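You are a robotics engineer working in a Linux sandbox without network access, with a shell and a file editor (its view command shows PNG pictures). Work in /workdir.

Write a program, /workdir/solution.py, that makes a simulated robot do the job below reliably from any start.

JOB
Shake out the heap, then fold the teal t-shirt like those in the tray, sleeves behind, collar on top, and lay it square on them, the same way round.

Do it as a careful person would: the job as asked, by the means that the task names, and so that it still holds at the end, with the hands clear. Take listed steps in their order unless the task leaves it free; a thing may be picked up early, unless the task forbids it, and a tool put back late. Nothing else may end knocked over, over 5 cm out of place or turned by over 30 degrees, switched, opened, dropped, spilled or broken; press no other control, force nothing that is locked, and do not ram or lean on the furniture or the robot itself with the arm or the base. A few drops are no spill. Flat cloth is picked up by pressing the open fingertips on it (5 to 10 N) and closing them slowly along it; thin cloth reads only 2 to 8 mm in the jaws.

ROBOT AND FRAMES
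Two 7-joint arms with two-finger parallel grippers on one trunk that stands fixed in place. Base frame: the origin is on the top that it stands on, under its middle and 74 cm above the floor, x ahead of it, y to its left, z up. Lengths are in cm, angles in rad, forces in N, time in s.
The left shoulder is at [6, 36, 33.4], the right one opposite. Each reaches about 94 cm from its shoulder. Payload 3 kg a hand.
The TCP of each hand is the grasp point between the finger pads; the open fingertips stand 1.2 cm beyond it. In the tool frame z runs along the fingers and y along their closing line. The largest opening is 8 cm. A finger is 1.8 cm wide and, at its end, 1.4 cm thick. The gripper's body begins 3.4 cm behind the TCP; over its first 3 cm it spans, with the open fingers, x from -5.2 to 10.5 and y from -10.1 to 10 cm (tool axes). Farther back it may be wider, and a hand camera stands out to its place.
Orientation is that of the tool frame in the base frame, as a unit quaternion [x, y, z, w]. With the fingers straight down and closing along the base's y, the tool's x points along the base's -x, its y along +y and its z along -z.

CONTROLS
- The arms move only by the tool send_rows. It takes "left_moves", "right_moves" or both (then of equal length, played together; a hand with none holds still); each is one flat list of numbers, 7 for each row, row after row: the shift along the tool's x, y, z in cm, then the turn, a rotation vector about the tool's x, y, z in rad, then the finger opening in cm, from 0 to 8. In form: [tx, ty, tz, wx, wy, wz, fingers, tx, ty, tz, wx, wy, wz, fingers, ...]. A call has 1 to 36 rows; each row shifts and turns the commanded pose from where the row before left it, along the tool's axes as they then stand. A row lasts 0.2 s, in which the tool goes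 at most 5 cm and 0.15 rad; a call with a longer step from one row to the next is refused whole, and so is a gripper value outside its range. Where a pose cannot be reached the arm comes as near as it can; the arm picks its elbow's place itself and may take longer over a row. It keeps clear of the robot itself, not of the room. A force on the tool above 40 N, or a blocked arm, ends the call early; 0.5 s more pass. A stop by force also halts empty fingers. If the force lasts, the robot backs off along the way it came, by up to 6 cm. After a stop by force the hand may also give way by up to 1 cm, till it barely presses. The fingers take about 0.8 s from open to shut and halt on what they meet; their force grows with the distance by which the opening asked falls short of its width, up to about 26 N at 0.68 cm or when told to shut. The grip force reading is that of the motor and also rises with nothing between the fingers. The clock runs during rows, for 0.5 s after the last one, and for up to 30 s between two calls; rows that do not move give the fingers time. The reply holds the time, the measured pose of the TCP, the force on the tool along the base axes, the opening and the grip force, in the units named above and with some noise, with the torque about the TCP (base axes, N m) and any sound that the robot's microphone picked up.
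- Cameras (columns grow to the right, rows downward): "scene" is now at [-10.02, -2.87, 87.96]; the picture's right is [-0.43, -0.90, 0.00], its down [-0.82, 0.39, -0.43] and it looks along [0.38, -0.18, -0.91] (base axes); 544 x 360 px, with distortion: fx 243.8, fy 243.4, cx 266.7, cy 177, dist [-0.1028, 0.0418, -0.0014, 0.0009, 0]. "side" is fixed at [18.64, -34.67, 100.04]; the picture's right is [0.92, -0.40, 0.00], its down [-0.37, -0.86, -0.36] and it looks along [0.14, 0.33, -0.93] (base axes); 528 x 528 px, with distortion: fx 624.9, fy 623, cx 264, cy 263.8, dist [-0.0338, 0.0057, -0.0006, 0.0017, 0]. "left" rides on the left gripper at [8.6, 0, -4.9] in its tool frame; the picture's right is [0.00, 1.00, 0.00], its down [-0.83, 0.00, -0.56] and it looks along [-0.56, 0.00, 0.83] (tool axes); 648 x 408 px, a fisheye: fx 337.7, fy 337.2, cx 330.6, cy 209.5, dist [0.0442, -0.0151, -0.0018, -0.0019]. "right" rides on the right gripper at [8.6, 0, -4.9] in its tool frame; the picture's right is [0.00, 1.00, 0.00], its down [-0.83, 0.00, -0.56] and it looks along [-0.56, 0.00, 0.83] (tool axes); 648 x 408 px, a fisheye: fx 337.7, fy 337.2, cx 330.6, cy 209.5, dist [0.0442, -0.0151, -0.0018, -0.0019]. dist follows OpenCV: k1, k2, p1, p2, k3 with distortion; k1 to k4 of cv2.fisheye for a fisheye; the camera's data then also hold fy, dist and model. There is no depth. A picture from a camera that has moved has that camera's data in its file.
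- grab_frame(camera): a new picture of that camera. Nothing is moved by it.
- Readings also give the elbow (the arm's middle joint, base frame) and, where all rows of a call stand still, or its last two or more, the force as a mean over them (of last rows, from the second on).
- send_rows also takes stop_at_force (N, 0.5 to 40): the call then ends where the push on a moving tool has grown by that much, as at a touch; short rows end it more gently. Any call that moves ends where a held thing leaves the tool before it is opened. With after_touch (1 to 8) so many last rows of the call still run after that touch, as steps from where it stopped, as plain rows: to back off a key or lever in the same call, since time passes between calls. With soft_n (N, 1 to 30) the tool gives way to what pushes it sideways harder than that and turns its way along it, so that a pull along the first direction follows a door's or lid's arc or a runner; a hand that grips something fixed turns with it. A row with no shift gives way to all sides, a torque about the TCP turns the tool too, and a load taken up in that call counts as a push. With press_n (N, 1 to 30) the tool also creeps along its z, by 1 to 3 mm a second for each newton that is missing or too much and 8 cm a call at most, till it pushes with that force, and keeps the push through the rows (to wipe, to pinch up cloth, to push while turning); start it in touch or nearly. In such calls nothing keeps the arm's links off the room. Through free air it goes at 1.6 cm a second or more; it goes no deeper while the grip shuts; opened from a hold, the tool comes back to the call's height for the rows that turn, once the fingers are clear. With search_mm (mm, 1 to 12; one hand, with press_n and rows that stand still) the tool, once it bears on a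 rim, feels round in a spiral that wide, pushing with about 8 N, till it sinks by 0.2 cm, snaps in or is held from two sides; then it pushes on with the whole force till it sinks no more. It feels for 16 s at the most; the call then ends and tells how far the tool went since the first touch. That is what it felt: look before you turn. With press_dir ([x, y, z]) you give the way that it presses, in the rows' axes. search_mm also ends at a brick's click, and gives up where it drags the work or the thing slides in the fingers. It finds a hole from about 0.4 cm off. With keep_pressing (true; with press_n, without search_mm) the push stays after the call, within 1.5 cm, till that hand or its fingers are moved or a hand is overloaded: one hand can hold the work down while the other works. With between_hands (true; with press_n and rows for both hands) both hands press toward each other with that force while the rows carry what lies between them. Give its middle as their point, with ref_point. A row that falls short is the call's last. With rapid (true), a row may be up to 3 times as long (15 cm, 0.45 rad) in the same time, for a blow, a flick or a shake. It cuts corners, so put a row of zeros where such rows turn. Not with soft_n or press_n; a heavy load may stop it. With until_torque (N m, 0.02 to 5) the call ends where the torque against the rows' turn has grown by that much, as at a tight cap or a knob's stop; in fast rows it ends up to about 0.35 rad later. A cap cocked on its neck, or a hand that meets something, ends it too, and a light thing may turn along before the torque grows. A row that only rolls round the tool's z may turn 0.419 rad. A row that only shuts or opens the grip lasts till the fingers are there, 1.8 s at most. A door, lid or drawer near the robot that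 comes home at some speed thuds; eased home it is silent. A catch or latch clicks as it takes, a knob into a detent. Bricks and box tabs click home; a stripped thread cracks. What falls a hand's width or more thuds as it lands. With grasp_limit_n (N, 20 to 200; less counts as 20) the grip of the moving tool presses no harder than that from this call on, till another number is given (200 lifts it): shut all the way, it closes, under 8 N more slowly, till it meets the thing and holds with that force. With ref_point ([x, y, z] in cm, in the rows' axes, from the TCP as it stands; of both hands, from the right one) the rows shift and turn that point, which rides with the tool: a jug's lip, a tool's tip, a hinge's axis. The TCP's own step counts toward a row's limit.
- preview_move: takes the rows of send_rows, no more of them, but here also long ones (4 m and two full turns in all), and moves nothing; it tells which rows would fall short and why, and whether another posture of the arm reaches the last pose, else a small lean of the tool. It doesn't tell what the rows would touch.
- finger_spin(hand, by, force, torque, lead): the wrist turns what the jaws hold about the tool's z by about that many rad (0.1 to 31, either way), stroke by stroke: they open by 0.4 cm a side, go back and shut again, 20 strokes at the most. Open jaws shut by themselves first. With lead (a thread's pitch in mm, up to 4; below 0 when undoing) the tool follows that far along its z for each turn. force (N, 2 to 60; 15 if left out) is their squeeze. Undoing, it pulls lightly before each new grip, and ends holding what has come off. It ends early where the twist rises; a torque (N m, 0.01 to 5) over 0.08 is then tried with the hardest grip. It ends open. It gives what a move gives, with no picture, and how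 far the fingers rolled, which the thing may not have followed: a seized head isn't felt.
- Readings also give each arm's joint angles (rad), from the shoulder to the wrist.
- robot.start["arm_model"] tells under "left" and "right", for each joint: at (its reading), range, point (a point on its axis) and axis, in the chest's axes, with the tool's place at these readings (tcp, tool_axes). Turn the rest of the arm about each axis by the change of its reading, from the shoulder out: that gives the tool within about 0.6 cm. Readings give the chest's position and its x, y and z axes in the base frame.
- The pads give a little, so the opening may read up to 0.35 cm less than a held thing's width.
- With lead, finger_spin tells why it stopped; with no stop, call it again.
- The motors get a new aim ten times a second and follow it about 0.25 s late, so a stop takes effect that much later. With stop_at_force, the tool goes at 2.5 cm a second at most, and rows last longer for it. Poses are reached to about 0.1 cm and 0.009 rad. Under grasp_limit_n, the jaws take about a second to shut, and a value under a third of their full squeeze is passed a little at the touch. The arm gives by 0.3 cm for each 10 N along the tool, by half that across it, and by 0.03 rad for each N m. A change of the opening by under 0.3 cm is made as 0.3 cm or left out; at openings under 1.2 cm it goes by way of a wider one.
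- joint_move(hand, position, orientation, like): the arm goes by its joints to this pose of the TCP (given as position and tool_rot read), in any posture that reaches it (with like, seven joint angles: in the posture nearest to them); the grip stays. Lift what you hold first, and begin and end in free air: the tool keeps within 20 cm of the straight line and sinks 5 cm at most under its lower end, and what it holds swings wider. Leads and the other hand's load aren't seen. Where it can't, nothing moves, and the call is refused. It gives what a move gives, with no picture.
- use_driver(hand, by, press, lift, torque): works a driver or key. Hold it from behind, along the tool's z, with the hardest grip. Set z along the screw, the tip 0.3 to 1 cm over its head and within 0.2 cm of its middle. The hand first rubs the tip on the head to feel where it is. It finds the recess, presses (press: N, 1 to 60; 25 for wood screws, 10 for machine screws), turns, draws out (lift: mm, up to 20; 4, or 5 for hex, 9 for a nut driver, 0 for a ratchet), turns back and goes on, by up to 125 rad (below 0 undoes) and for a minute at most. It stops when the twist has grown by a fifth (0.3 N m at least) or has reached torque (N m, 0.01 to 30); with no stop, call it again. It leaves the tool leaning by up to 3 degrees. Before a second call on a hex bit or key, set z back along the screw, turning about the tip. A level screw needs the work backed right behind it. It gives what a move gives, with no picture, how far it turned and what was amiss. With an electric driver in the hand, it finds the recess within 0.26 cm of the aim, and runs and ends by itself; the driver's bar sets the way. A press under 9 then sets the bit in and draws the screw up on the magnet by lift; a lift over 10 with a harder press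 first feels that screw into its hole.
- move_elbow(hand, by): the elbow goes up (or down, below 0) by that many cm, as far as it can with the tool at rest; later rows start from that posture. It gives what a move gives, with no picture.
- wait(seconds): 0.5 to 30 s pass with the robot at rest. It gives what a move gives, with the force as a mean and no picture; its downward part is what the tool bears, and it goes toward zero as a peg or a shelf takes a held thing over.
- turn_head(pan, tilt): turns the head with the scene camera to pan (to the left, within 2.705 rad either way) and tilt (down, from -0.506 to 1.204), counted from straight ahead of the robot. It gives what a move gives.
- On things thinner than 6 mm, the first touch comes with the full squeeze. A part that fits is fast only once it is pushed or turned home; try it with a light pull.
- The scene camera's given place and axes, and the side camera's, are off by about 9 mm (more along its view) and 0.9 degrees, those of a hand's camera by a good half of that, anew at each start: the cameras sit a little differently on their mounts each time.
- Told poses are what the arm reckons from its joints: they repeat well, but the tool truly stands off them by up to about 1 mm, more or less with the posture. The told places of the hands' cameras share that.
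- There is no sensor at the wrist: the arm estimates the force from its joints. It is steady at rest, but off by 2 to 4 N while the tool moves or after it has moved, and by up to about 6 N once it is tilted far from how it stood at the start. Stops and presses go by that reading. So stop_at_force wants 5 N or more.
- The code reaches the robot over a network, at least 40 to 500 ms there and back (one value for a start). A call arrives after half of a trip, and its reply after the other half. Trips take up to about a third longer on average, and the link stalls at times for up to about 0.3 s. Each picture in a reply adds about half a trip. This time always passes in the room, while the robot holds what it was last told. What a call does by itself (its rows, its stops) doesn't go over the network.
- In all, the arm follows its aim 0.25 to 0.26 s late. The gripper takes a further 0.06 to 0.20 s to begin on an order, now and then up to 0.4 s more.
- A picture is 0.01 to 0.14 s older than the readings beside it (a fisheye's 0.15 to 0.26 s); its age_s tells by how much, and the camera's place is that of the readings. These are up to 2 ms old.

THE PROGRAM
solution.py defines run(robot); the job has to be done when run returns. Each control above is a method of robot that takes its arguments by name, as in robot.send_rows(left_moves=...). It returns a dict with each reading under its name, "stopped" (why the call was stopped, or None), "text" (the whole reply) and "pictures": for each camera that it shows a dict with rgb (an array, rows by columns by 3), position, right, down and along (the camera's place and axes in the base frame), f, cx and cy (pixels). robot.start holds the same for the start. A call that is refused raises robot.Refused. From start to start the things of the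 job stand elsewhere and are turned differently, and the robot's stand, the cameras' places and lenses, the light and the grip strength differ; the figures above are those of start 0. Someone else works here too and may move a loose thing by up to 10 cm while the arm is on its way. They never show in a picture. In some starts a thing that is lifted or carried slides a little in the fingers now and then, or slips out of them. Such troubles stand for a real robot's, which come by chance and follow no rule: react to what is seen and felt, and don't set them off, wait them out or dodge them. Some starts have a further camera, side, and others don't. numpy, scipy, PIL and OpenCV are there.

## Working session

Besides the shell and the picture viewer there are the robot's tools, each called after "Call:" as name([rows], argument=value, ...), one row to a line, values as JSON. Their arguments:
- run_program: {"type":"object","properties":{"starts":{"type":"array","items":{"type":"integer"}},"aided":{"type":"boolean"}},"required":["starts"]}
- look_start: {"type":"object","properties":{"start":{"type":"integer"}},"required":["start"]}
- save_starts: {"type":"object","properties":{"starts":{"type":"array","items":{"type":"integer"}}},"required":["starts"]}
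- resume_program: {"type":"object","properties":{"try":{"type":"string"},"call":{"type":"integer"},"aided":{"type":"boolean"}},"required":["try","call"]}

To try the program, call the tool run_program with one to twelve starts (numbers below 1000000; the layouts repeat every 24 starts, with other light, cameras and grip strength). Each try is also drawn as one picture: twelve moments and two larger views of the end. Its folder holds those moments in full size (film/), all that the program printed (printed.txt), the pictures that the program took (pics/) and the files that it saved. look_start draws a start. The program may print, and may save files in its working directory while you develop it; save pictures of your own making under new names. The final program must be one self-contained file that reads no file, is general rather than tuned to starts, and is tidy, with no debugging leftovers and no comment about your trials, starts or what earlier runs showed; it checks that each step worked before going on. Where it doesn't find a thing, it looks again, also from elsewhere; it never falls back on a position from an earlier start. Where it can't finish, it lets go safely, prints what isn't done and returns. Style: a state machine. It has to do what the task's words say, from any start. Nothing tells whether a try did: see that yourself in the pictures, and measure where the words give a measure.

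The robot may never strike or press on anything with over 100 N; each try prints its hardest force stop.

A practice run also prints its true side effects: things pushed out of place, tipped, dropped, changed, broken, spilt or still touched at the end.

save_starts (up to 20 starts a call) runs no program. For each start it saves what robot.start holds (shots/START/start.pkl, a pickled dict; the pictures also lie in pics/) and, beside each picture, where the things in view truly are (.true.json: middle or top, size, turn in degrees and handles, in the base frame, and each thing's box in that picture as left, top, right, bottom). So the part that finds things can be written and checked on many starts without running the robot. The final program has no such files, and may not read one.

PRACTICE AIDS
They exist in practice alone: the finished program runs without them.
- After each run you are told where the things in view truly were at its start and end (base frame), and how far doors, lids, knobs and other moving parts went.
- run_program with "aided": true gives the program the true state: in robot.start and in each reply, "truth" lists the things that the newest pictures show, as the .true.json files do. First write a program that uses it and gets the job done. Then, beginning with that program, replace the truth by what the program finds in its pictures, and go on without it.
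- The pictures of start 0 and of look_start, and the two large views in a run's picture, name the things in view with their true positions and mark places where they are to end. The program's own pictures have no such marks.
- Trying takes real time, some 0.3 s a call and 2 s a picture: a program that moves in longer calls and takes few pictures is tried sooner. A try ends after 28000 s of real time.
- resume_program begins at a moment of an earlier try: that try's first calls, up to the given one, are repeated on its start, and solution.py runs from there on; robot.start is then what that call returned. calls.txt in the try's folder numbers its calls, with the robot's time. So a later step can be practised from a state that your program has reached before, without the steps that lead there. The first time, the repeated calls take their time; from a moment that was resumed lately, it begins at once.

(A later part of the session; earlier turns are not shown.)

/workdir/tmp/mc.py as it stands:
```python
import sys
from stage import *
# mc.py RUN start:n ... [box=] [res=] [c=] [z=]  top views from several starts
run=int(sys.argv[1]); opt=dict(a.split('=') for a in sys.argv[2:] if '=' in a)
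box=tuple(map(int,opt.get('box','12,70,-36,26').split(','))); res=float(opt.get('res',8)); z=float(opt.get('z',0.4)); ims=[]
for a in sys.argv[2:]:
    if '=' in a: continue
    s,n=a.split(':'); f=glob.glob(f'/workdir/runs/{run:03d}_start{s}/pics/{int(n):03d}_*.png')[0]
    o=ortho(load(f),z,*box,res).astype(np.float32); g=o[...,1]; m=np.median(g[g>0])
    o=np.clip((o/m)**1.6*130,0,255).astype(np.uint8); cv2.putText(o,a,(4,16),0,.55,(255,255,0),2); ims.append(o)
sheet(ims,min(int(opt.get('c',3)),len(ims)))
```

```bash
cd /workdir; cut -c1-260 runs/026_start5/log.txt; cd tmp; python3 mc.py 026 $(ls ../runs/026_start5/pics | grep png | grep -v ^000 | cut -c1-3 | tail -2 | sed 's/^/5:/') res=9
```

```text
  TRUTH  {'centre': [29.0, 19.1, 11.6], 'top_z': 37.8, 'own_corners': [[42.4, 18.2, 1.3], [18.1, 19.5, 3.0], [23.8, 18.6, 36.4], [45.5, 25.9, 0.8]], 'neck': [25.0, 24.6, 13.3], 'lies_open': 0.17}
  TRUTH  {'centre': [38.5, 18.0, 2.1], 'top_z': 6.4, 'own_corners': [[45.0, 20.0, 0.4], [25.2, 17.0, 2.6], [56.5, 18.1, 2.2], [46.9, 26.9, 0.9]], 'neck': [37.2, 23.6, 2.7], 'lies_open': 0.24}
  TRUTH  {'centre': [40.6, 17.7, 2.1], 'top_z': 6.2, 'own_corners': [[46.6, 20.3, 0.5], [27.7, 15.8, 3.0], [59.1, 18.3, 1.5], [48.2, 27.0, 0.9]], 'neck': [38.8, 23.3, 2.8], 'lies_open': 0.25}
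  TRUTH  {'centre': [40.3, 17.7, 2.1], 'top_z': 6.3, 'own_corners': [[46.6, 20.3, 0.5], [27.4, 15.8, 2.8], [59.8, 17.8, 1.7], [48.2, 27.0, 0.9]], 'neck': [38.7, 23.4, 2.8], 'lies_open': 0.25}
inspect area 354.88 cut False hem [42.34, 11.88] 96.08 1.85 neck -8.98 8.77 0.49 motif 0.0 near 21.0
[pinched] t=128.2 real=211 L [56.91, 16.25, 1.63, -2.99, 0.0, 0.0] gap=0.55 F=[2.1, -0.8, 6.2] R [27.66, 11.85, 1.85, 0.16, 0.0, -0.0] gap=0.39 F=[0.4, 0.6, 6.7]
elbow right -21.87 [-0.38, -43.18, 64.61]
  TRUTH  {'centre': [19.1, -5.6, 1.9], 'top_z': 5.7, 'own_corners': [[18.2, 1.5, 0.9], [17.7, -18.9, 1.5], [21.5, 13.9, 1.8], [12.0, 5.1, 0.9]], 'neck': [13.6, -5.4, 2.7], 'lies_open': 0.24}
elbow right -11.51 [-0.62, -43.99, 64.39]
  TRUTH  {'centre': [19.1, -5.6, 1.9], 'top_z': 5.7, 'own_corners': [[18.2, 1.5, 0.9], [17.7, -18.9, 1.5], [21.5, 13.9, 1.8], [12.0, 5.1, 0.9]], 'neck': [13.6, -5.4, 2.7], 'lies_open': 0.24}
inspect area 339.84 cut False hem [11.86, -5.1] 1.48 1.85 neck 10.65 11.67 0.73 motif 0.0 near 21.0
```

View /workdir/tmp/o.png

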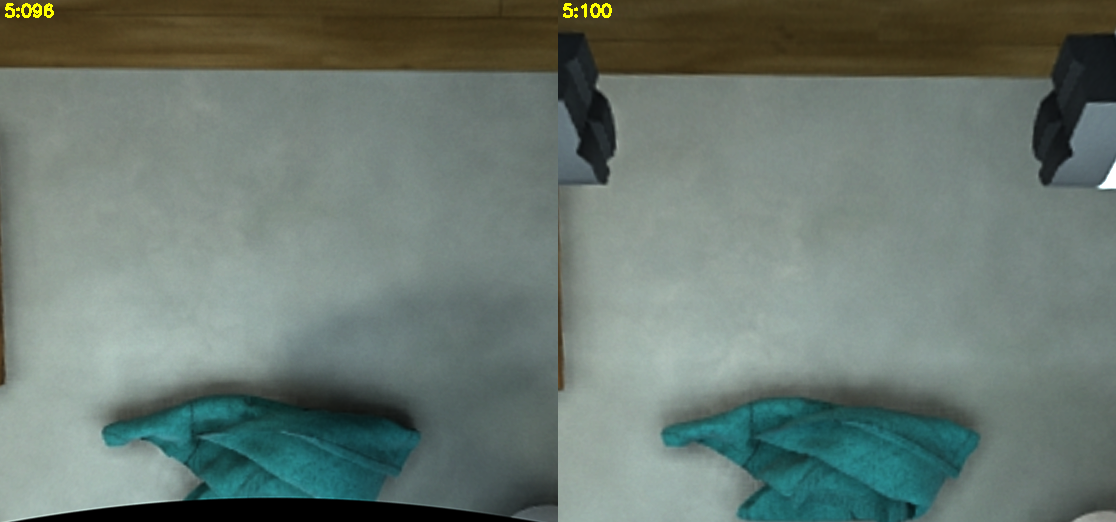

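```bash
cd /workdir && ls && cat build.sh && cat exp.py && wc -l dev/*.py && cat dev/job.py
```

```text
__pycache__
build.sh
dev
ex
exp.py
old
pics
runs
shots
solution.py
start0
tmp
#!/bin/bash
cd /workdir
if [ "$1" = final ]; then cat dev/motion.py dev/vision.py dev/job.py | grep -v '#D$' > solution.py
else cat dev/motion.py dev/vision.py dev/job.py dev/dbg.py > solution.py; fi
python3 -m py_compile solution.py && wc -l solution.py
"""exp.py RUN START file : builds solution.py with the survey's results of that try and the experiment's run()."""
import sys,re,json
run,start,f=int(sys.argv[1]),sys.argv[2],sys.argv[3]
L=open(f'runs/{run:03d}_start{start}/log.txt').read().split('\n')
def arrs(l): return [json.loads(x) for x in re.findall(r'\[[^\]]*\]',l)]
c=arrs([l for l in L if l.startswith('calibrate')][0]); p=[l for l in L if l.startswith('pile')][-1]
lane=float([l for l in L if l.startswith('lane')][0].split()[1]); near=float([l for l in L if l.startswith('inspect')][0].split()[-1])
ang=float(p.split(']')[1].split()[0])
src=''.join(open(f'dev/{n}.py').read() for n in('motion','vision','job','dbg'))
src+=f'''
def restored(robot):
    job = Job(robot)
    job.mount = np.array({c[0]} + [a / 57.3 for a in {c[1]}]); job.pile_top = {c[2][2]}
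    job.pile_middle = np.array({arrs(p)[0]}); job.pile_angle = np.radians({ang}); job.pile_size = {arrs(p)[1]}
    job.lane, job.near = {lane}, {near}
    return job
'''+open(f).read()
open('solution.py','w').write(src)
  125 dev/base.py
   14 dev/dbg.py
   20 dev/e1.py
   64 dev/e2.py
   28 dev/e3.py
   22 dev/e4.py
   91 dev/e5.py
   29 dev/e6.py
   32 dev/f1.py
   55 dev/f2.py
   31 dev/f3.py
   31 dev/f4.py
   23 dev/f5.py
   16 dev/f6.py
   22 dev/f7.py
  116 dev/h.py
  551 dev/job.py
   18 dev/lib2.py
  152 dev/motion.py
  155 dev/vision.py
 1595 total


def find_neck(patch, origin, angle):
    """Refines where the neckline of a shirt with this hem lies: its dip and the misfit."""
    origin, angle, misfit = patch.fit(NECK_SHAPE, origin, angle)
    return local_frame(origin, angle)[0](NECK_DIP), misfit


def box_of(patch, angle):
    """The rectangle round a folded shirt that points about this way: middle, angle, width and length."""
    to_local = local_frame(patch.middle, angle)[1]
    uv = to_local(patch.outline)
    low, high = uv[:, 1].min(), uv[:, 1].max()
    flanks = uv[(uv[:, 1] > low + 4) & (uv[:, 1] < high - 4)]
    lines = [np.polyfit(*flanks[flanks[:, 0] * s > 0].T[::-1], 1) for s in (1, -1)]
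    slope, offset = np.mean(lines, 0)
    origin = local_frame(patch.middle, angle)[0]([offset, 0])
    to_base, to_local = local_frame(origin, angle + np.arctan(slope))
    low, high = np.quantile(to_local(patch.outline)[:, 1], [0.02, 0.98])
    return to_base([0, (low + high) / 2]), wrap(angle + np.arctan(slope)), lines[0][1] - lines[1][1], high - low


def calibrate(sightings, guess):
    """The camera's shift and turn on its bracket, and the place of a mark, from its pixels in several pictures."""
    def misfit(p):
        errors = [project(picture, p[6:], p[:6]) - pixel for picture, pixel in sightings]
        return np.concatenate([np.ravel(errors) / 0.6, p[:3] / [0.3, 0.3, 0.7], p[3:6] / 0.006, (p[6:] - guess) / 2.0])
    p = least_squares(misfit, [0, 0, 0, 0, 0, 0, *guess], x_scale=[1, 1, 1, 0.02, 0.02, 0.02, 1, 1, 1]).x
    log("calibrate", p[:3], p[3:6] * 57.3, p[6:], misfit(p)[:2 * len(sightings)] * 0.6)  #D
    return p[:6], p[6:]


# ---------------------------------------------------------------- the job

PARKED = np.array([44.0, -48.0, 28.0, 0.6, 0.0, 0.0])
APART = {"left": np.array([46.0, 24.0, 26.0, -0.8, 0.0, 0.0]), "right": np.array([46.0, -34.0, 26.0, 0.8, 0.0, 0.0])}
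NEAREST = 21.0               # both hands can work side by side from this far ahead
HELD_GAP = 0.1
MOST_SPREADS = 5


class Setback(Exception):
    """A step did not work out."""


def approach(side, pose, rise):
    """A pose this much higher, moved away from the shoulder as far as the arm needs."""
    outward = unit(pose[:2] - SHOULDER[side][:2])
    options = [pose + [*(shift * outward), rise, 0, 0, 0] for shift in range(20)]
    return min(options, key=lambda p: round(max(pose_strain(side, p) - pose_strain(side, pose), 0), 1))


def bar_poses(x, y, z, angle, half, lean=0.0):
    """Both hands facing each other across the point x, y, z, the line between them square to angle."""
    across = heading(angle + np.pi / 2)
    splay = np.clip((11.5 - half) / 20, 0, 0.3)
    poses = {}
    for side in SIDES:
        out = SIGN[side] * across
        poses[side] = easy_pose(side, [*([x, y] + half * out), z], angle - SIGN[side] * np.pi / 2,
                                [x, y] - half * out, lean=lean * heading(angle) - splay * out)
    return poses


def facing(left, right):
    """Pinch spots for two hands that face each other and close across the line between them."""
    angle = angle_of(left - right) - np.pi / 2
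    return {"left": (left, wrap(angle) - np.pi / 2), "right": (right, wrap(angle) + np.pi / 2)}


def cramped(spots):
    """Grows as a hand has to work nearer to its own shoulder."""
    return -min(np.linalg.norm(spots[s][0] - SHOULDER[s][:2]) for s in SIDES)


def pairings(a, b):
    """The ways to share two points between the hands without crossing the arms, the roomiest first."""
    return sorted((facing(left, right) for left, right in ((a, b), (b, a)) if left[1] - right[1] > -8), key=cramped)


class Job:
    """Each state does one step, checks it and returns the next state."""

    def __init__(self, robot):
        self.robot = robot
        self.arms = Arms(robot)
        self.mount = np.zeros(6)
        self.pile_middle = self.pile_angle = self.pile_size = None
        self.pile_top = 4.0
        self.lane = 0.0          # y of the line along which the shirt is laid out
        self.near = NEAREST      # x at which its hem is to lie
        self.sight = self.shirt = None      # the newest view with the shirt in it, and its patch there
        self.axis = None         # its hem's middle and the way to its collar
        self.handle = None       # a corner to hang it from, and the way inward from there
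        self.grips = None        # where the hands let go of it last
        self.hold = None         # half the hands' span, how far it hangs, whether to lay it toward the robot
        self.front_up = self.held_hem = False
        self.spreads = self.since_hang = self.misses = self.pulls = 0

    # ------------------------------------------------------------ moving

    def move(self, paths, **options):
        if not self.arms.move(paths, **options):
            raise Setback(self.arms.read["stopped"] or "a pose was out of reach")

    def route(self, paths):
        """A way through free air into these paths: together, one hand first or by parting. None if there is none."""
        now = {s: self.arms.pose(s) for s in SIDES}
        goal = {s: paths[s][0] if s in paths else now[s] for s in SIDES}
        leads = [[], [{**now, "right": goal["right"]}], [{**now, "left": goal["left"]}]]
        if len(paths) == 2:
            leads += [[APART], [{**now, "right": APART["right"]}, APART, {**APART, "left": goal["left"]}]]
        for lead in leads if len(paths) == 2 else leads[:1]:
            way = {s: [stop[s] for stop in lead] + list(paths[s]) for s in paths}
            if self.arms.can_move(way):
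                return way
        log("no route", {s: np.round(p[-1], 2).tolist() for s, p in paths.items()}, self.arms.preview(paths)[:400])  #D
        return None

    def travel(self, paths, **options):
        way = self.route(paths)
        if way is None:
            raise Setback("no way for the arms")
        self.move(way, **options)

    def pinch_paths(self, spots, height):
        paths = {}
        for side, (point, yaw) in spots.items():
            other = next((p for s, (p, _) in spots.items() if s != side), None)
            low = easy_pose(side, [*point, height], yaw, other, level=True)
            high = approach(side, low, 12.0)
            paths[side] = [easy_pose(side, high[:3], yaw, other, lean=low[4:]), approach(side, low, 3.0), low]
        return paths

    def pinch(self, choices, opening, height=2.2):
        """Pinches the cloth at the first set of spots within reach and returns that set's number."""
        for number, spots in enumerate(choices):
            way = self.route(self.pinch_paths(spots, height))
            if way is not None:
                break
        else:
            raise Setback("no place to pinch is within reach")
        self.move(way, opening=opening)
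        settle = [opening] * (3 + int((height - 2.2) * 3))
        if not self.arms.fingers(spots, settle + list(np.linspace(opening, 0, 7)[1:]) + [0, 0], press_n=7):
            raise Setback("the pinch was stopped")
        say(self.arms, "pinched")  #D
        self.check_hold(spots)
        return number

    def check_hold(self, sides):
        if min(self.arms.gap(s) for s in sides) < HELD_GAP:
            raise Setback("the cloth is not in the fingers")

    def lift(self, sides, rise):
        self.move({s: [approach(s, self.arms.pose(s), rise)] for s in sides})

    def release(self, sides, opening=3.5):
        self.arms.fingers(sides, [opening] * 4)
        self.lift(sides, 10.0)

    def shake(self, sides):
        self.move({s: [self.arms.pose(s) - [0, 0, d, 0, 0, 0] for d in (9, 9, 0, 0)] * 2 for s in sides},
                  step=14.0, rapid=True, rest=1)
        self.check_hold(sides)

    def bar(self):
        """The station of the two hands: x, y, z, angle, half their span and lean."""
        left, right = (self.arms.pose(s) for s in SIDES)
        across = left[:2] - right[:2]
        angle = wrap(angle_of(across) - np.pi / 2)
        return np.array([*(left + right)[:3] / 2, angle, np.linalg.norm(across) / 2, (left + right)[4:] @ heading(angle) / 2])

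    def bar_paths(self, stations, step):
        chain, samples = np.vstack([self.bar(), stations]), []
        for a, b in zip(chain, chain[1:]):
            length = np.linalg.norm(b[:3] - a[:3]) + abs(b[3] - a[3]) * b[4] + abs(b[4] - a[4])
            samples += list(np.linspace(a, b, int(max(length / step, abs(b[3] - a[3]) / 0.12)) + 2)[1:])
        poses = [bar_poses(*station) for station in samples]
        return {s: [p[s] for p in poses] for s in SIDES}

    def carry(self, stations, step=4.6, **options):
        """Takes both hands through these stations as if they held a bar."""
        self.move(self.bar_paths(stations, step), **options)

    def let_go(self):
        """Sets down whatever the hands still hold, in the middle of the table, and lifts them clear."""
        arms = self.arms
        for side in SIDES:
            if arms.opening[side] < 1 and (arms.gap(side) < HELD_GAP or arms.pose(side)[2] < 6):
                arms.fingers([side], [4.0] * 4)
        holding = [s for s in SIDES if arms.opening[s] < 1]
        for side in SIDES:
            if side not in holding and arms.pose(side)[2] < 12:
                arms.move({side: [approach(side, arms.pose(side), 10.0)]})
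        if len(holding) == 2:
            half = self.bar()[4]
            arms.move(self.bar_paths([(58, self.lane, 36, 0, half, 0), (32, self.lane, 5, 0, half, 0)], 4.6))
        elif holding:
            side, free = holding[0], SIDES[1 - SIDES.index(holding[0])]
            arms.move({free: [APART[free] + [0, 14 * SIGN[free], 0, 0, 0, 0]]})
            arms.move({side: [easy_pose(side, [44, -6 + SIGN[side] * y, z], -SIGN[side] * np.pi / 2)
                              for y, z in ((-18, 46), (18, 6))]})
        if holding:
            arms.fingers(holding, [4.0] * 4)
            arms.move({s: [approach(s, arms.pose(s), 10.0)] for s in holding})

    # ------------------------------------------------------------ looking

    def view(self, side, plane):
        reply = self.robot.grab_frame(camera=side)
        truth(reply)  #D
        return TopView(reply["pictures"][side], plane, self.mount)

    def look(self, target, height, plane=0.4, yaw=0.0, slant=0.0):
        self.travel({"left": [viewing_pose("left", target, height, yaw, slant)], "right": [PARKED]}, opening=8.0, rest=1)
        self.arms.raise_elbows()
        return self.view("left", plane)

    def loose_patch(self, view, least=150):
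        """The largest teal patch that is not the pile."""
        for patch in view.patches:
            if patch.area > least and (np.linalg.norm(patch.middle - self.pile_middle) > 14 or patch.area > 600):
                return patch
        return None

    def find_shirt(self, near, height=60.0):
        """Looks at the shirt from above; where it is missed or cut off, looks again from elsewhere."""
        places, patch = [(30.0, -22.0), (55.0, -22.0), (30.0, 12.0), (55.0, 12.0)], None
        for _ in range(6):
            self.sight = self.look(near, height)
            patch = self.loose_patch(self.sight)
            if patch is not None:
                middle = (patch.points.min(0) + patch.points.max(0)) / 2
                if not patch.cut or np.linalg.norm(middle - near) < 1.5:
                    break
                near, height = middle, 62.0
            elif places:
                near = np.array(places.pop(0))
        if patch is None:
            raise Setback("the shirt is not to be seen")
        self.shirt = patch
        return patch

    def pile_patch(self, view):
        """The patch that looks like a folded shirt with its print on top."""
        piles = [p for p in view.patches if 250 < p.area < 560 and p.motif_area > 8 and not p.cut
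                 and p.area > 0.9 * cv2.contourArea(cv2.convexHull(p.outline.astype(np.float32)))]
        return max(piles, key=lambda p: p.middle[1], default=None)

    def find_pile(self, near):
        """Looks at the pile from straight above, searching for it first if need be."""
        tries = [(near, 38.0), (near, 58.0), ((52.0, 30.0), 58.0), ((34.0, 30.0), 58.0), ((44.0, 0.0), 58.0)]
        while tries:
            target, height = tries.pop(0)
            view = self.look(target, height, self.pile_top - 0.7)
            patch = self.pile_patch(view)
            if patch is not None and height < 40:
                break
            if patch is not None:
                tries.insert(0, (patch.middle, 38.0))
        else:
            raise Setback("the pile is not to be seen")
        angle = angle_of(patch.motif.mean(0) - patch.middle)
        for _ in range(3):
            self.pile_middle, angle, *self.pile_size = box_of(patch, angle)
        self.pile_angle = angle
        log("pile", self.pile_middle, np.degrees(angle), np.array(self.pile_size), patch.area, patch.motif.mean(0) - self.pile_middle)  #D
        return patch

    # ------------------------------------------------------------ states

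    def survey(self):
        """Finds the pile, and learns from its print how the hand camera sits."""
        mark = self.find_pile(np.array([45.0, 36.0])).motif.mean(0)
        sightings = []
        for shift, height, yaw, slant in ((0, 24, -1.5, 0.8), (0, 24, 1.5, 0.8), (0, 38, 0, 0), (-20, 30, 0, 0), (-8, 58, 0, 0)):
            view = self.look(self.pile_middle + [0, shift], height, self.pile_top, yaw, slant)
            patch = self.pile_patch(view)
            if patch is not None and np.linalg.norm(patch.motif.mean(0) - mark) < 4.5:
                spot = np.array([*patch.motif.mean(0), view.height])
                sightings.append((view.picture, project(view.picture, spot, self.mount)))
        if len(sightings) < 3:
            raise Setback("the pile did not stay in view")
        self.mount, mark = calibrate(sightings, np.array([*mark, self.pile_top]))
        self.pile_top = mark[2]
        corners = local_frame(self.pile_middle, self.pile_angle)[0]([(-9.5, -11.5), (-9.5, 11.5)])
        self.lane = min(corners[:, 1].min() - 31.0, -4.0)
        log("lane", self.lane)  #D
        self.find_shirt(np.array([34.0, self.lane - 10]), 55.0)
        return self.shake_out

    def inspect(self):
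        """Looks at how the shirt lies and chooses what to do with it."""
        patch = self.find_shirt(np.array([self.near + 22, self.lane]))
        self.near = np.clip(self.sight.table_end(self.lane) - 43.0, NEAREST, NEAREST + 5)
        origin, angle, misfit = find_hem(patch)
        neck, neck_misfit = find_neck(patch, origin, angle)
        skew, length = local_frame(origin, angle)[1](neck)
        log("inspect area", patch.area, "cut", patch.cut, "hem", origin, np.degrees(wrap(angle)), misfit, "neck", skew, length, neck_misfit, "motif", patch.motif_area, "near", self.near)  #D
        angle = wrap(angle)
        self.axis = origin, angle
        self.front_up = patch.motif_area > 4
        shoulders = local_frame(origin, angle_of(neck - origin))[0]([(10, 38.5), (-10, 38.5)])
        whole = neck_misfit < 1.0 and abs(skew) < 3 and -0.6 < length - NECK_DIP[1] < 2.2
        flat = misfit < 0.6 and whole and patch.depth(shoulders).min() > 0
        if flat and not self.front_up and abs(angle) < 0.25 and abs(origin[0] - self.near) < 5:
            self.axis = origin, angle_of(neck - origin)
            return self.pull_sleeves if self.pulls < 1 and any(map(self.is_tucked, (1, -1))) else self.fold_sides
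        if self.spreads >= MOST_SPREADS:
            return None
        if self.since_hang > 5 or (misfit > 0.75 and self.grips is None):
            return self.shake_out
        if misfit > 0.75:
            return self.take_corners
        if abs(angle) > 2.0 and length < 35:
            self.front_up = not self.front_up
        hem_failed = self.grips is not None and self.held_hem
        return self.take_side if self.front_up or abs(angle) > 2.0 or hem_failed else self.take_hem

    def shake_out(self):
        """Shakes the shirt by one corner and draws it out over the table."""
        corners = [c[:2] for c in self.shirt.corners()[:5]]
        corners = corners[self.misses % len(corners):] + corners
        corners = [self.handle] + corners if self.handle else corners
        self.handle, self.grips, self.since_hang = None, None, 0
        self.pinch([{"left": (p + 2.0 * d, wrap(angle_of(d), middle_yaw("left", p), np.pi))} for p, d in corners], 4.5)
        self.lift(["left"], 10.0)
        self.move({"left": [easy_pose("left", [44, -18, 56], -np.pi / 2)]})
        self.arms.raise_elbows()
        self.shake(["left"])
        self.move({"left": [easy_pose("left", [44, y, z], -np.pi / 2) for y, z in ((-27, 49), (-14, 39), (2, 25), (16, 10))]})
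        self.check_hold(["left"])
        return self.take_end

    def take_end(self):
        """Takes the end that hung lowest with the other hand; if the shirt hung doubled, hangs it anew from there."""
        hand = self.arms.pose("left")[:2]
        for attempt, distance in enumerate((34, 28, 34, 22)):
            self.travel({"right": [viewing_pose("right", hand - [0, distance], 36.0, 1.2, other=hand)]}, opening=8.0, rest=1)
            patch = self.loose_patch(self.view("right", 0.8), 40)
            if patch is None:
                continue
            end = patch.outline[np.argmax(np.linalg.norm(patch.outline - hand, axis=1))]
            inward = unit(patch.points[np.linalg.norm(patch.points - end, axis=1) < 4].mean(0) - end)
            log("tail", end, inward)  #D
            if np.linalg.norm(end - hand) < 33:
                self.spreads += 1
                self.release(["left"])
                self.travel({"right": [PARKED]})
                self.shirt, self.handle = patch, (end, inward)
                return self.shake_out if self.spreads < MOST_SPREADS else None
            point = end + (1.8 + 0.5 * attempt) * inward
            try:
                self.pinch([{"right": (point, wrap(angle_of(hand - point), np.pi / 2))}], 4.5)
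            except Setback:
                self.release(["right"])
                continue
            self.check_hold(SIDES)
            self.hold, self.held_hem = (np.linalg.norm(point - hand) / 2 + 1.5, 33.0, True), False
            return self.spread
        raise Setback("the shirt's end could not be taken")

    def hem_corner(self, side):
        """Where to pinch a corner of the hem: side 1 is to the left of the way to the collar, -1 to the right."""
        to_base = local_frame(*self.axis)[0]
        inward = unit(to_base([-side, 1]) - to_base([0, 0]))
        outside = to_base([side * HEM_CORNER[0], 0]) - 2 * inward
        corner = self.shirt.outline[np.argmin(np.linalg.norm(self.shirt.outline - outside, axis=1))]
        return corner + (1.3 + 0.5 * min(self.misses, 2)) * inward

    def sleeve_tip(self, side):
        """The outermost point of a sleeve: how far it lies to its side and up from the hem."""
        uv = local_frame(*self.axis)[1](self.shirt.outline) * [side, 1]
        return uv[np.argmax(uv @ [1, 0.45])]

    def is_tucked(self, side):
        """Whether a sleeve has sagged into a pleat under its shoulder."""
        short = CUFF_HIGH - self.sleeve_tip(side)
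        log("sleeve", side, short)  #D
        return short @ unit([0.55, 1]) > 1.5 and np.linalg.norm(short) > 2.0

    def take_pair(self, choices):
        """Pinches two points that span a side of the shirt, and plans the lay that brings its back up."""
        def toward(spots):
            left, right = spots["left"][0], spots["right"][0]
            ahead = (self.shirt.middle - left) @ heading(angle_of(left - right) - np.pi / 2) > 0
            return ahead != self.front_up
        self.grips, self.held_hem = None, False
        spots = choices[self.pinch(choices, 4.5)]
        self.hold = self.bar()[4] + 0.8, 44.0, toward(spots)
        return self.spread

    def take_corners(self):
        """Takes the corner that hung lowest and the held one that is a side's length from it."""
        across = heading(angle_of(self.grips[0] - self.grips[1]) + np.pi / 2)
        corners = [(p + 1.7 * d, sharp) for p, d, sharp in self.shirt.corners()]
        held = [min(corners, key=lambda c: np.linalg.norm(c[0] - grip) - 3 * c[1])[0] for grip in self.grips]
        corners.sort(key=lambda c: -abs((c[0] - held[0]) @ across) - 4 * c[1])
        pairs = [(min(held, key=lambda h: abs(np.linalg.norm(h - p) - 31)), p) for p, _ in corners]
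        return self.take_pair([spots for a, b in pairs if np.linalg.norm(a - b) > 22 for spots in pairings(a, b)][:4])

    def take_side(self):
        """Takes a corner of the hem and the sleeve above it."""
        to_base = local_frame(*self.axis)[0]
        choices = [spots for side in (1, -1)
                   for spots in pairings(self.hem_corner(side), to_base((self.sleeve_tip(side) - [1.7, 0.7]) * [side, 1]))]
        return self.take_pair(sorted(choices, key=cramped))

    def take_hem(self):
        """Takes the two corners of the hem."""
        self.grips, self.held_hem = None, True
        self.pinch(pairings(self.hem_corner(1), self.hem_corner(-1)), 4.0)
        self.hold = min(HEM_CORNER[0] - 1.2, self.bar()[4] + 1.5), 44.0, True
        return self.spread

    def spread(self):
        """Lifts the shirt by two corners, shakes it and lays it out, toward the robot or away from it."""
        self.spreads, self.since_hang = self.spreads + 1, self.since_hang + 1
        half, drop, toward = self.hold
        x, y, z, angle, now, _ = self.bar()
        lane = self.lane - max(half - 19, 0)
        self.carry([(np.clip(x, 32, 52), y, z + 9, angle, now, 0), (52, lane, drop + 10, 0, half, 0)], rest=1)
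        self.check_hold(SIDES)
        self.arms.raise_elbows()
        self.shake(SIDES)
        say(self.arms, "up")  #D
        heights = np.linspace(drop + 4, 3.0, 6)
        run = np.minimum(heights - 3.0, 45.0)
        track = self.near + 0.7 * (44 - drop) + run if toward else np.maximum(self.near + 38 - run, 24.0)
        stations = [(x, lane, z, 0, half, 0) for x, z in zip(track, heights)]
        self.carry(stations[:1], rest=1 if toward else 3)
        self.carry(stations[1:], rest=1)
        say(self.arms, "laid")  #D
        self.grips = [self.arms.pose(s)[:2] for s in SIDES]
        self.release(SIDES)
        self.arms.raise_elbows()
        self.misses = self.pulls = 0
        return self.inspect

    def pull_sleeves(self):
        """Draws sleeves that lie in pleats out flat."""
        self.pulls += 1
        origin, angle = self.axis
        to_base = local_frame(origin, angle)[0]
        spots, paths = {}, {}
        for hand, side in zip(SIDES, (1, -1)):
            tip = self.sleeve_tip(side) - [1.2, 0.8]
            goal = np.subtract(CUFF_HIGH, [1.2, 0.8]) if self.is_tucked(side) else tip
            yaw = angle - side * np.pi / 2
            spots[hand] = to_base(tip * [side, 1]), yaw
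            paths[hand] = [np.array([*to_base(uv * [side, 1]), z, yaw, *(-0.2 * heading(yaw))])
                           for uv, z in ((tip, 3.5), (goal, 3.5), (goal, 2.2))]
        self.pinch([spots], 3.0)
        self.move(paths, step=2.0, rest=1)
        self.release(SIDES, 3.0)
        return self.inspect

    def fold_sides(self):
        """Folds each side with its sleeve onto the back."""
        origin, angle = self.axis
        to_base, to_local = local_frame(origin, angle)
        crease = self.pile_size[0] / 2 + 0.6
        for side in (1, -1):
            far, near = SIDES[::side]
            grips = {far: self.sleeve_tip(side) - [1.5, 1.0], near: np.array([14.4, 1.6])}
            log("side", side, grips[far])  #D
            self.pinch([{s: (to_base(grips[s] * [side, 1]), angle) for s in SIDES}], 3.5)
            paths = {}
            for hand in SIDES:
                (u, v), short = grips[hand], 1.7 if hand == far else 1.2
                flap = u - crease
                paths[hand] = [np.array([*to_base([side * (crease + a * flap + b * short), v]), z + c * flap, angle, 0, 0])
                               for a, b, z, c in ((0.6, 0, 1.5, 0.6), (-0.1, 0.2, 1.5, 0.75), (-0.7, 0.7, 2, 0.4), (-1, 1, 2.8, 0))]
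            self.move(paths, step=2.5, rest=1)
            self.check_hold(SIDES)
            self.release(SIDES, 3.0)
        return self.fold_hem

    def measure(self, height):
        """Looks at the partly folded shirt: the middle of its near end, its angle, width and length."""
        origin, angle = self.axis
        patch = self.find_shirt(self.shirt.middle if height < 50 else origin + 22 * heading(angle), height)
        middle, angle, width, length = box_of(patch, angle)
        to_base, to_local = local_frame(middle, angle)
        u, v = to_local(patch.outline).T
        start = np.median(v[(np.abs(u) < 7.5) & (v < 0)])
        self.axis = to_base([0, start]), angle
        log("measure", *self.axis, "width", width, "length", v.max() - start, "out", np.abs(u).max() - width / 2)  #D
        return width, v.max() - start, np.abs(u).max() - width / 2

    def fold_hem(self):
        """Folds the hem up to the shoulders."""
        width, length, _ = self.measure(56.0)
        origin, angle = self.axis
        to_base = local_frame(origin, angle)[0]
        half = width / 2 - 2.0
        self.pinch([facing(to_base([half, 1.5]), to_base([-half, 1.5]))], 4.5, 2.6)
        end = min(2 * (length - self.pile_size[1]) - 5.0, length - 3.7)
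        arc = [(0.15, 8, 0), (0.35, 13, 0), (0.57, 13.5, -0.1), (0.8, 9, -0.25), (1.0, 4.2, -0.3)]
        self.carry([(*to_base([0, a * end]), z, angle, half, lean) for a, z, lean in arc], 3.0, rest=1)
        say(self.arms, "landed")  #D
        self.check_hold(SIDES)
        self.release(SIDES, 3.5)
        self.axis = to_base([0, length / 2]), angle
        self.shirt.middle = to_base([0, 0.75 * length])
        return self.stack

    def stack(self):
        """Lifts the packet by its fold and lays it on the pile, turned over so that the collar is on top."""
        self.find_pile(self.pile_middle)
        width, length, _ = self.measure(38.0)
        origin, angle = self.axis
        to_base = local_frame(origin, angle)[0]
        half = width / 2 - 2.0
        self.pinch([facing(to_base([half, 2.0]), to_base([-half, 2.0]))], 5.0, 3.0)
        self.carry([(*to_base([0, v]), z, angle, half, 0) for v, z in ((3, 8), (9, 18), (14, 25), (14, 31))], 3.5)
        self.check_hold(SIDES)
        to_base = local_frame(self.pile_middle, self.pile_angle)[0]
        def over_pile(v, z, lean):
            return (*to_base([0, v]), self.pile_top + 0.9 + z, self.pile_angle, half, lean)
        self.carry([over_pile(-14.5, 25.5, -0.3)], 3.5, rest=2)
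        self.check_hold(SIDES)
        self.carry([over_pile(*p) for p in ((-14.5, 21.5, -0.3), (-10, 17.5, -0.3), (-3, 10.5, -0.2), (3, 5, -0.1), (8.4, 3.2, 0))], 2.5, rest=1)
        say(self.arms, "stacked")  #D
        self.arms.fingers(SIDES, [3.5] * 3)
        self.carry([over_pile(9.7, 4.4, 0), over_pile(9.7, 10, 0)], 2.0)
        return self.check

    def check(self):
        self.look(self.pile_middle, 38.0, self.pile_top + 1.0)
        pb = local_frame(self.pile_middle, self.pile_angle)[0]  #D
        self.move({"left": [np.array([*pb([-18, 0]), 16, self.pile_angle + 0.9, *(heading(self.pile_angle + 1.57) * 0.3)])]}, rest=1); self.robot.grab_frame(camera="left")  #D
        self.travel({"left": [APART["left"] + [0, -20, 5, 0, 0, 0]]})
        return None


def run(robot):
    job = Job(robot)
    state, setbacks = job.survey, 0
    while state is not None:
        say(job.arms, "STATE " + state.__name__)  #D
        try:
            state = state()
        except (Setback, robot.Refused) as trouble:
            log("SETBACK", trouble)  #D
            setbacks += 1
            job.misses += 1
            job.let_go()
            job.arms.raise_elbows()
            state = None if setbacks > 3 else job.survey if job.shirt is None else job.inspect
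```

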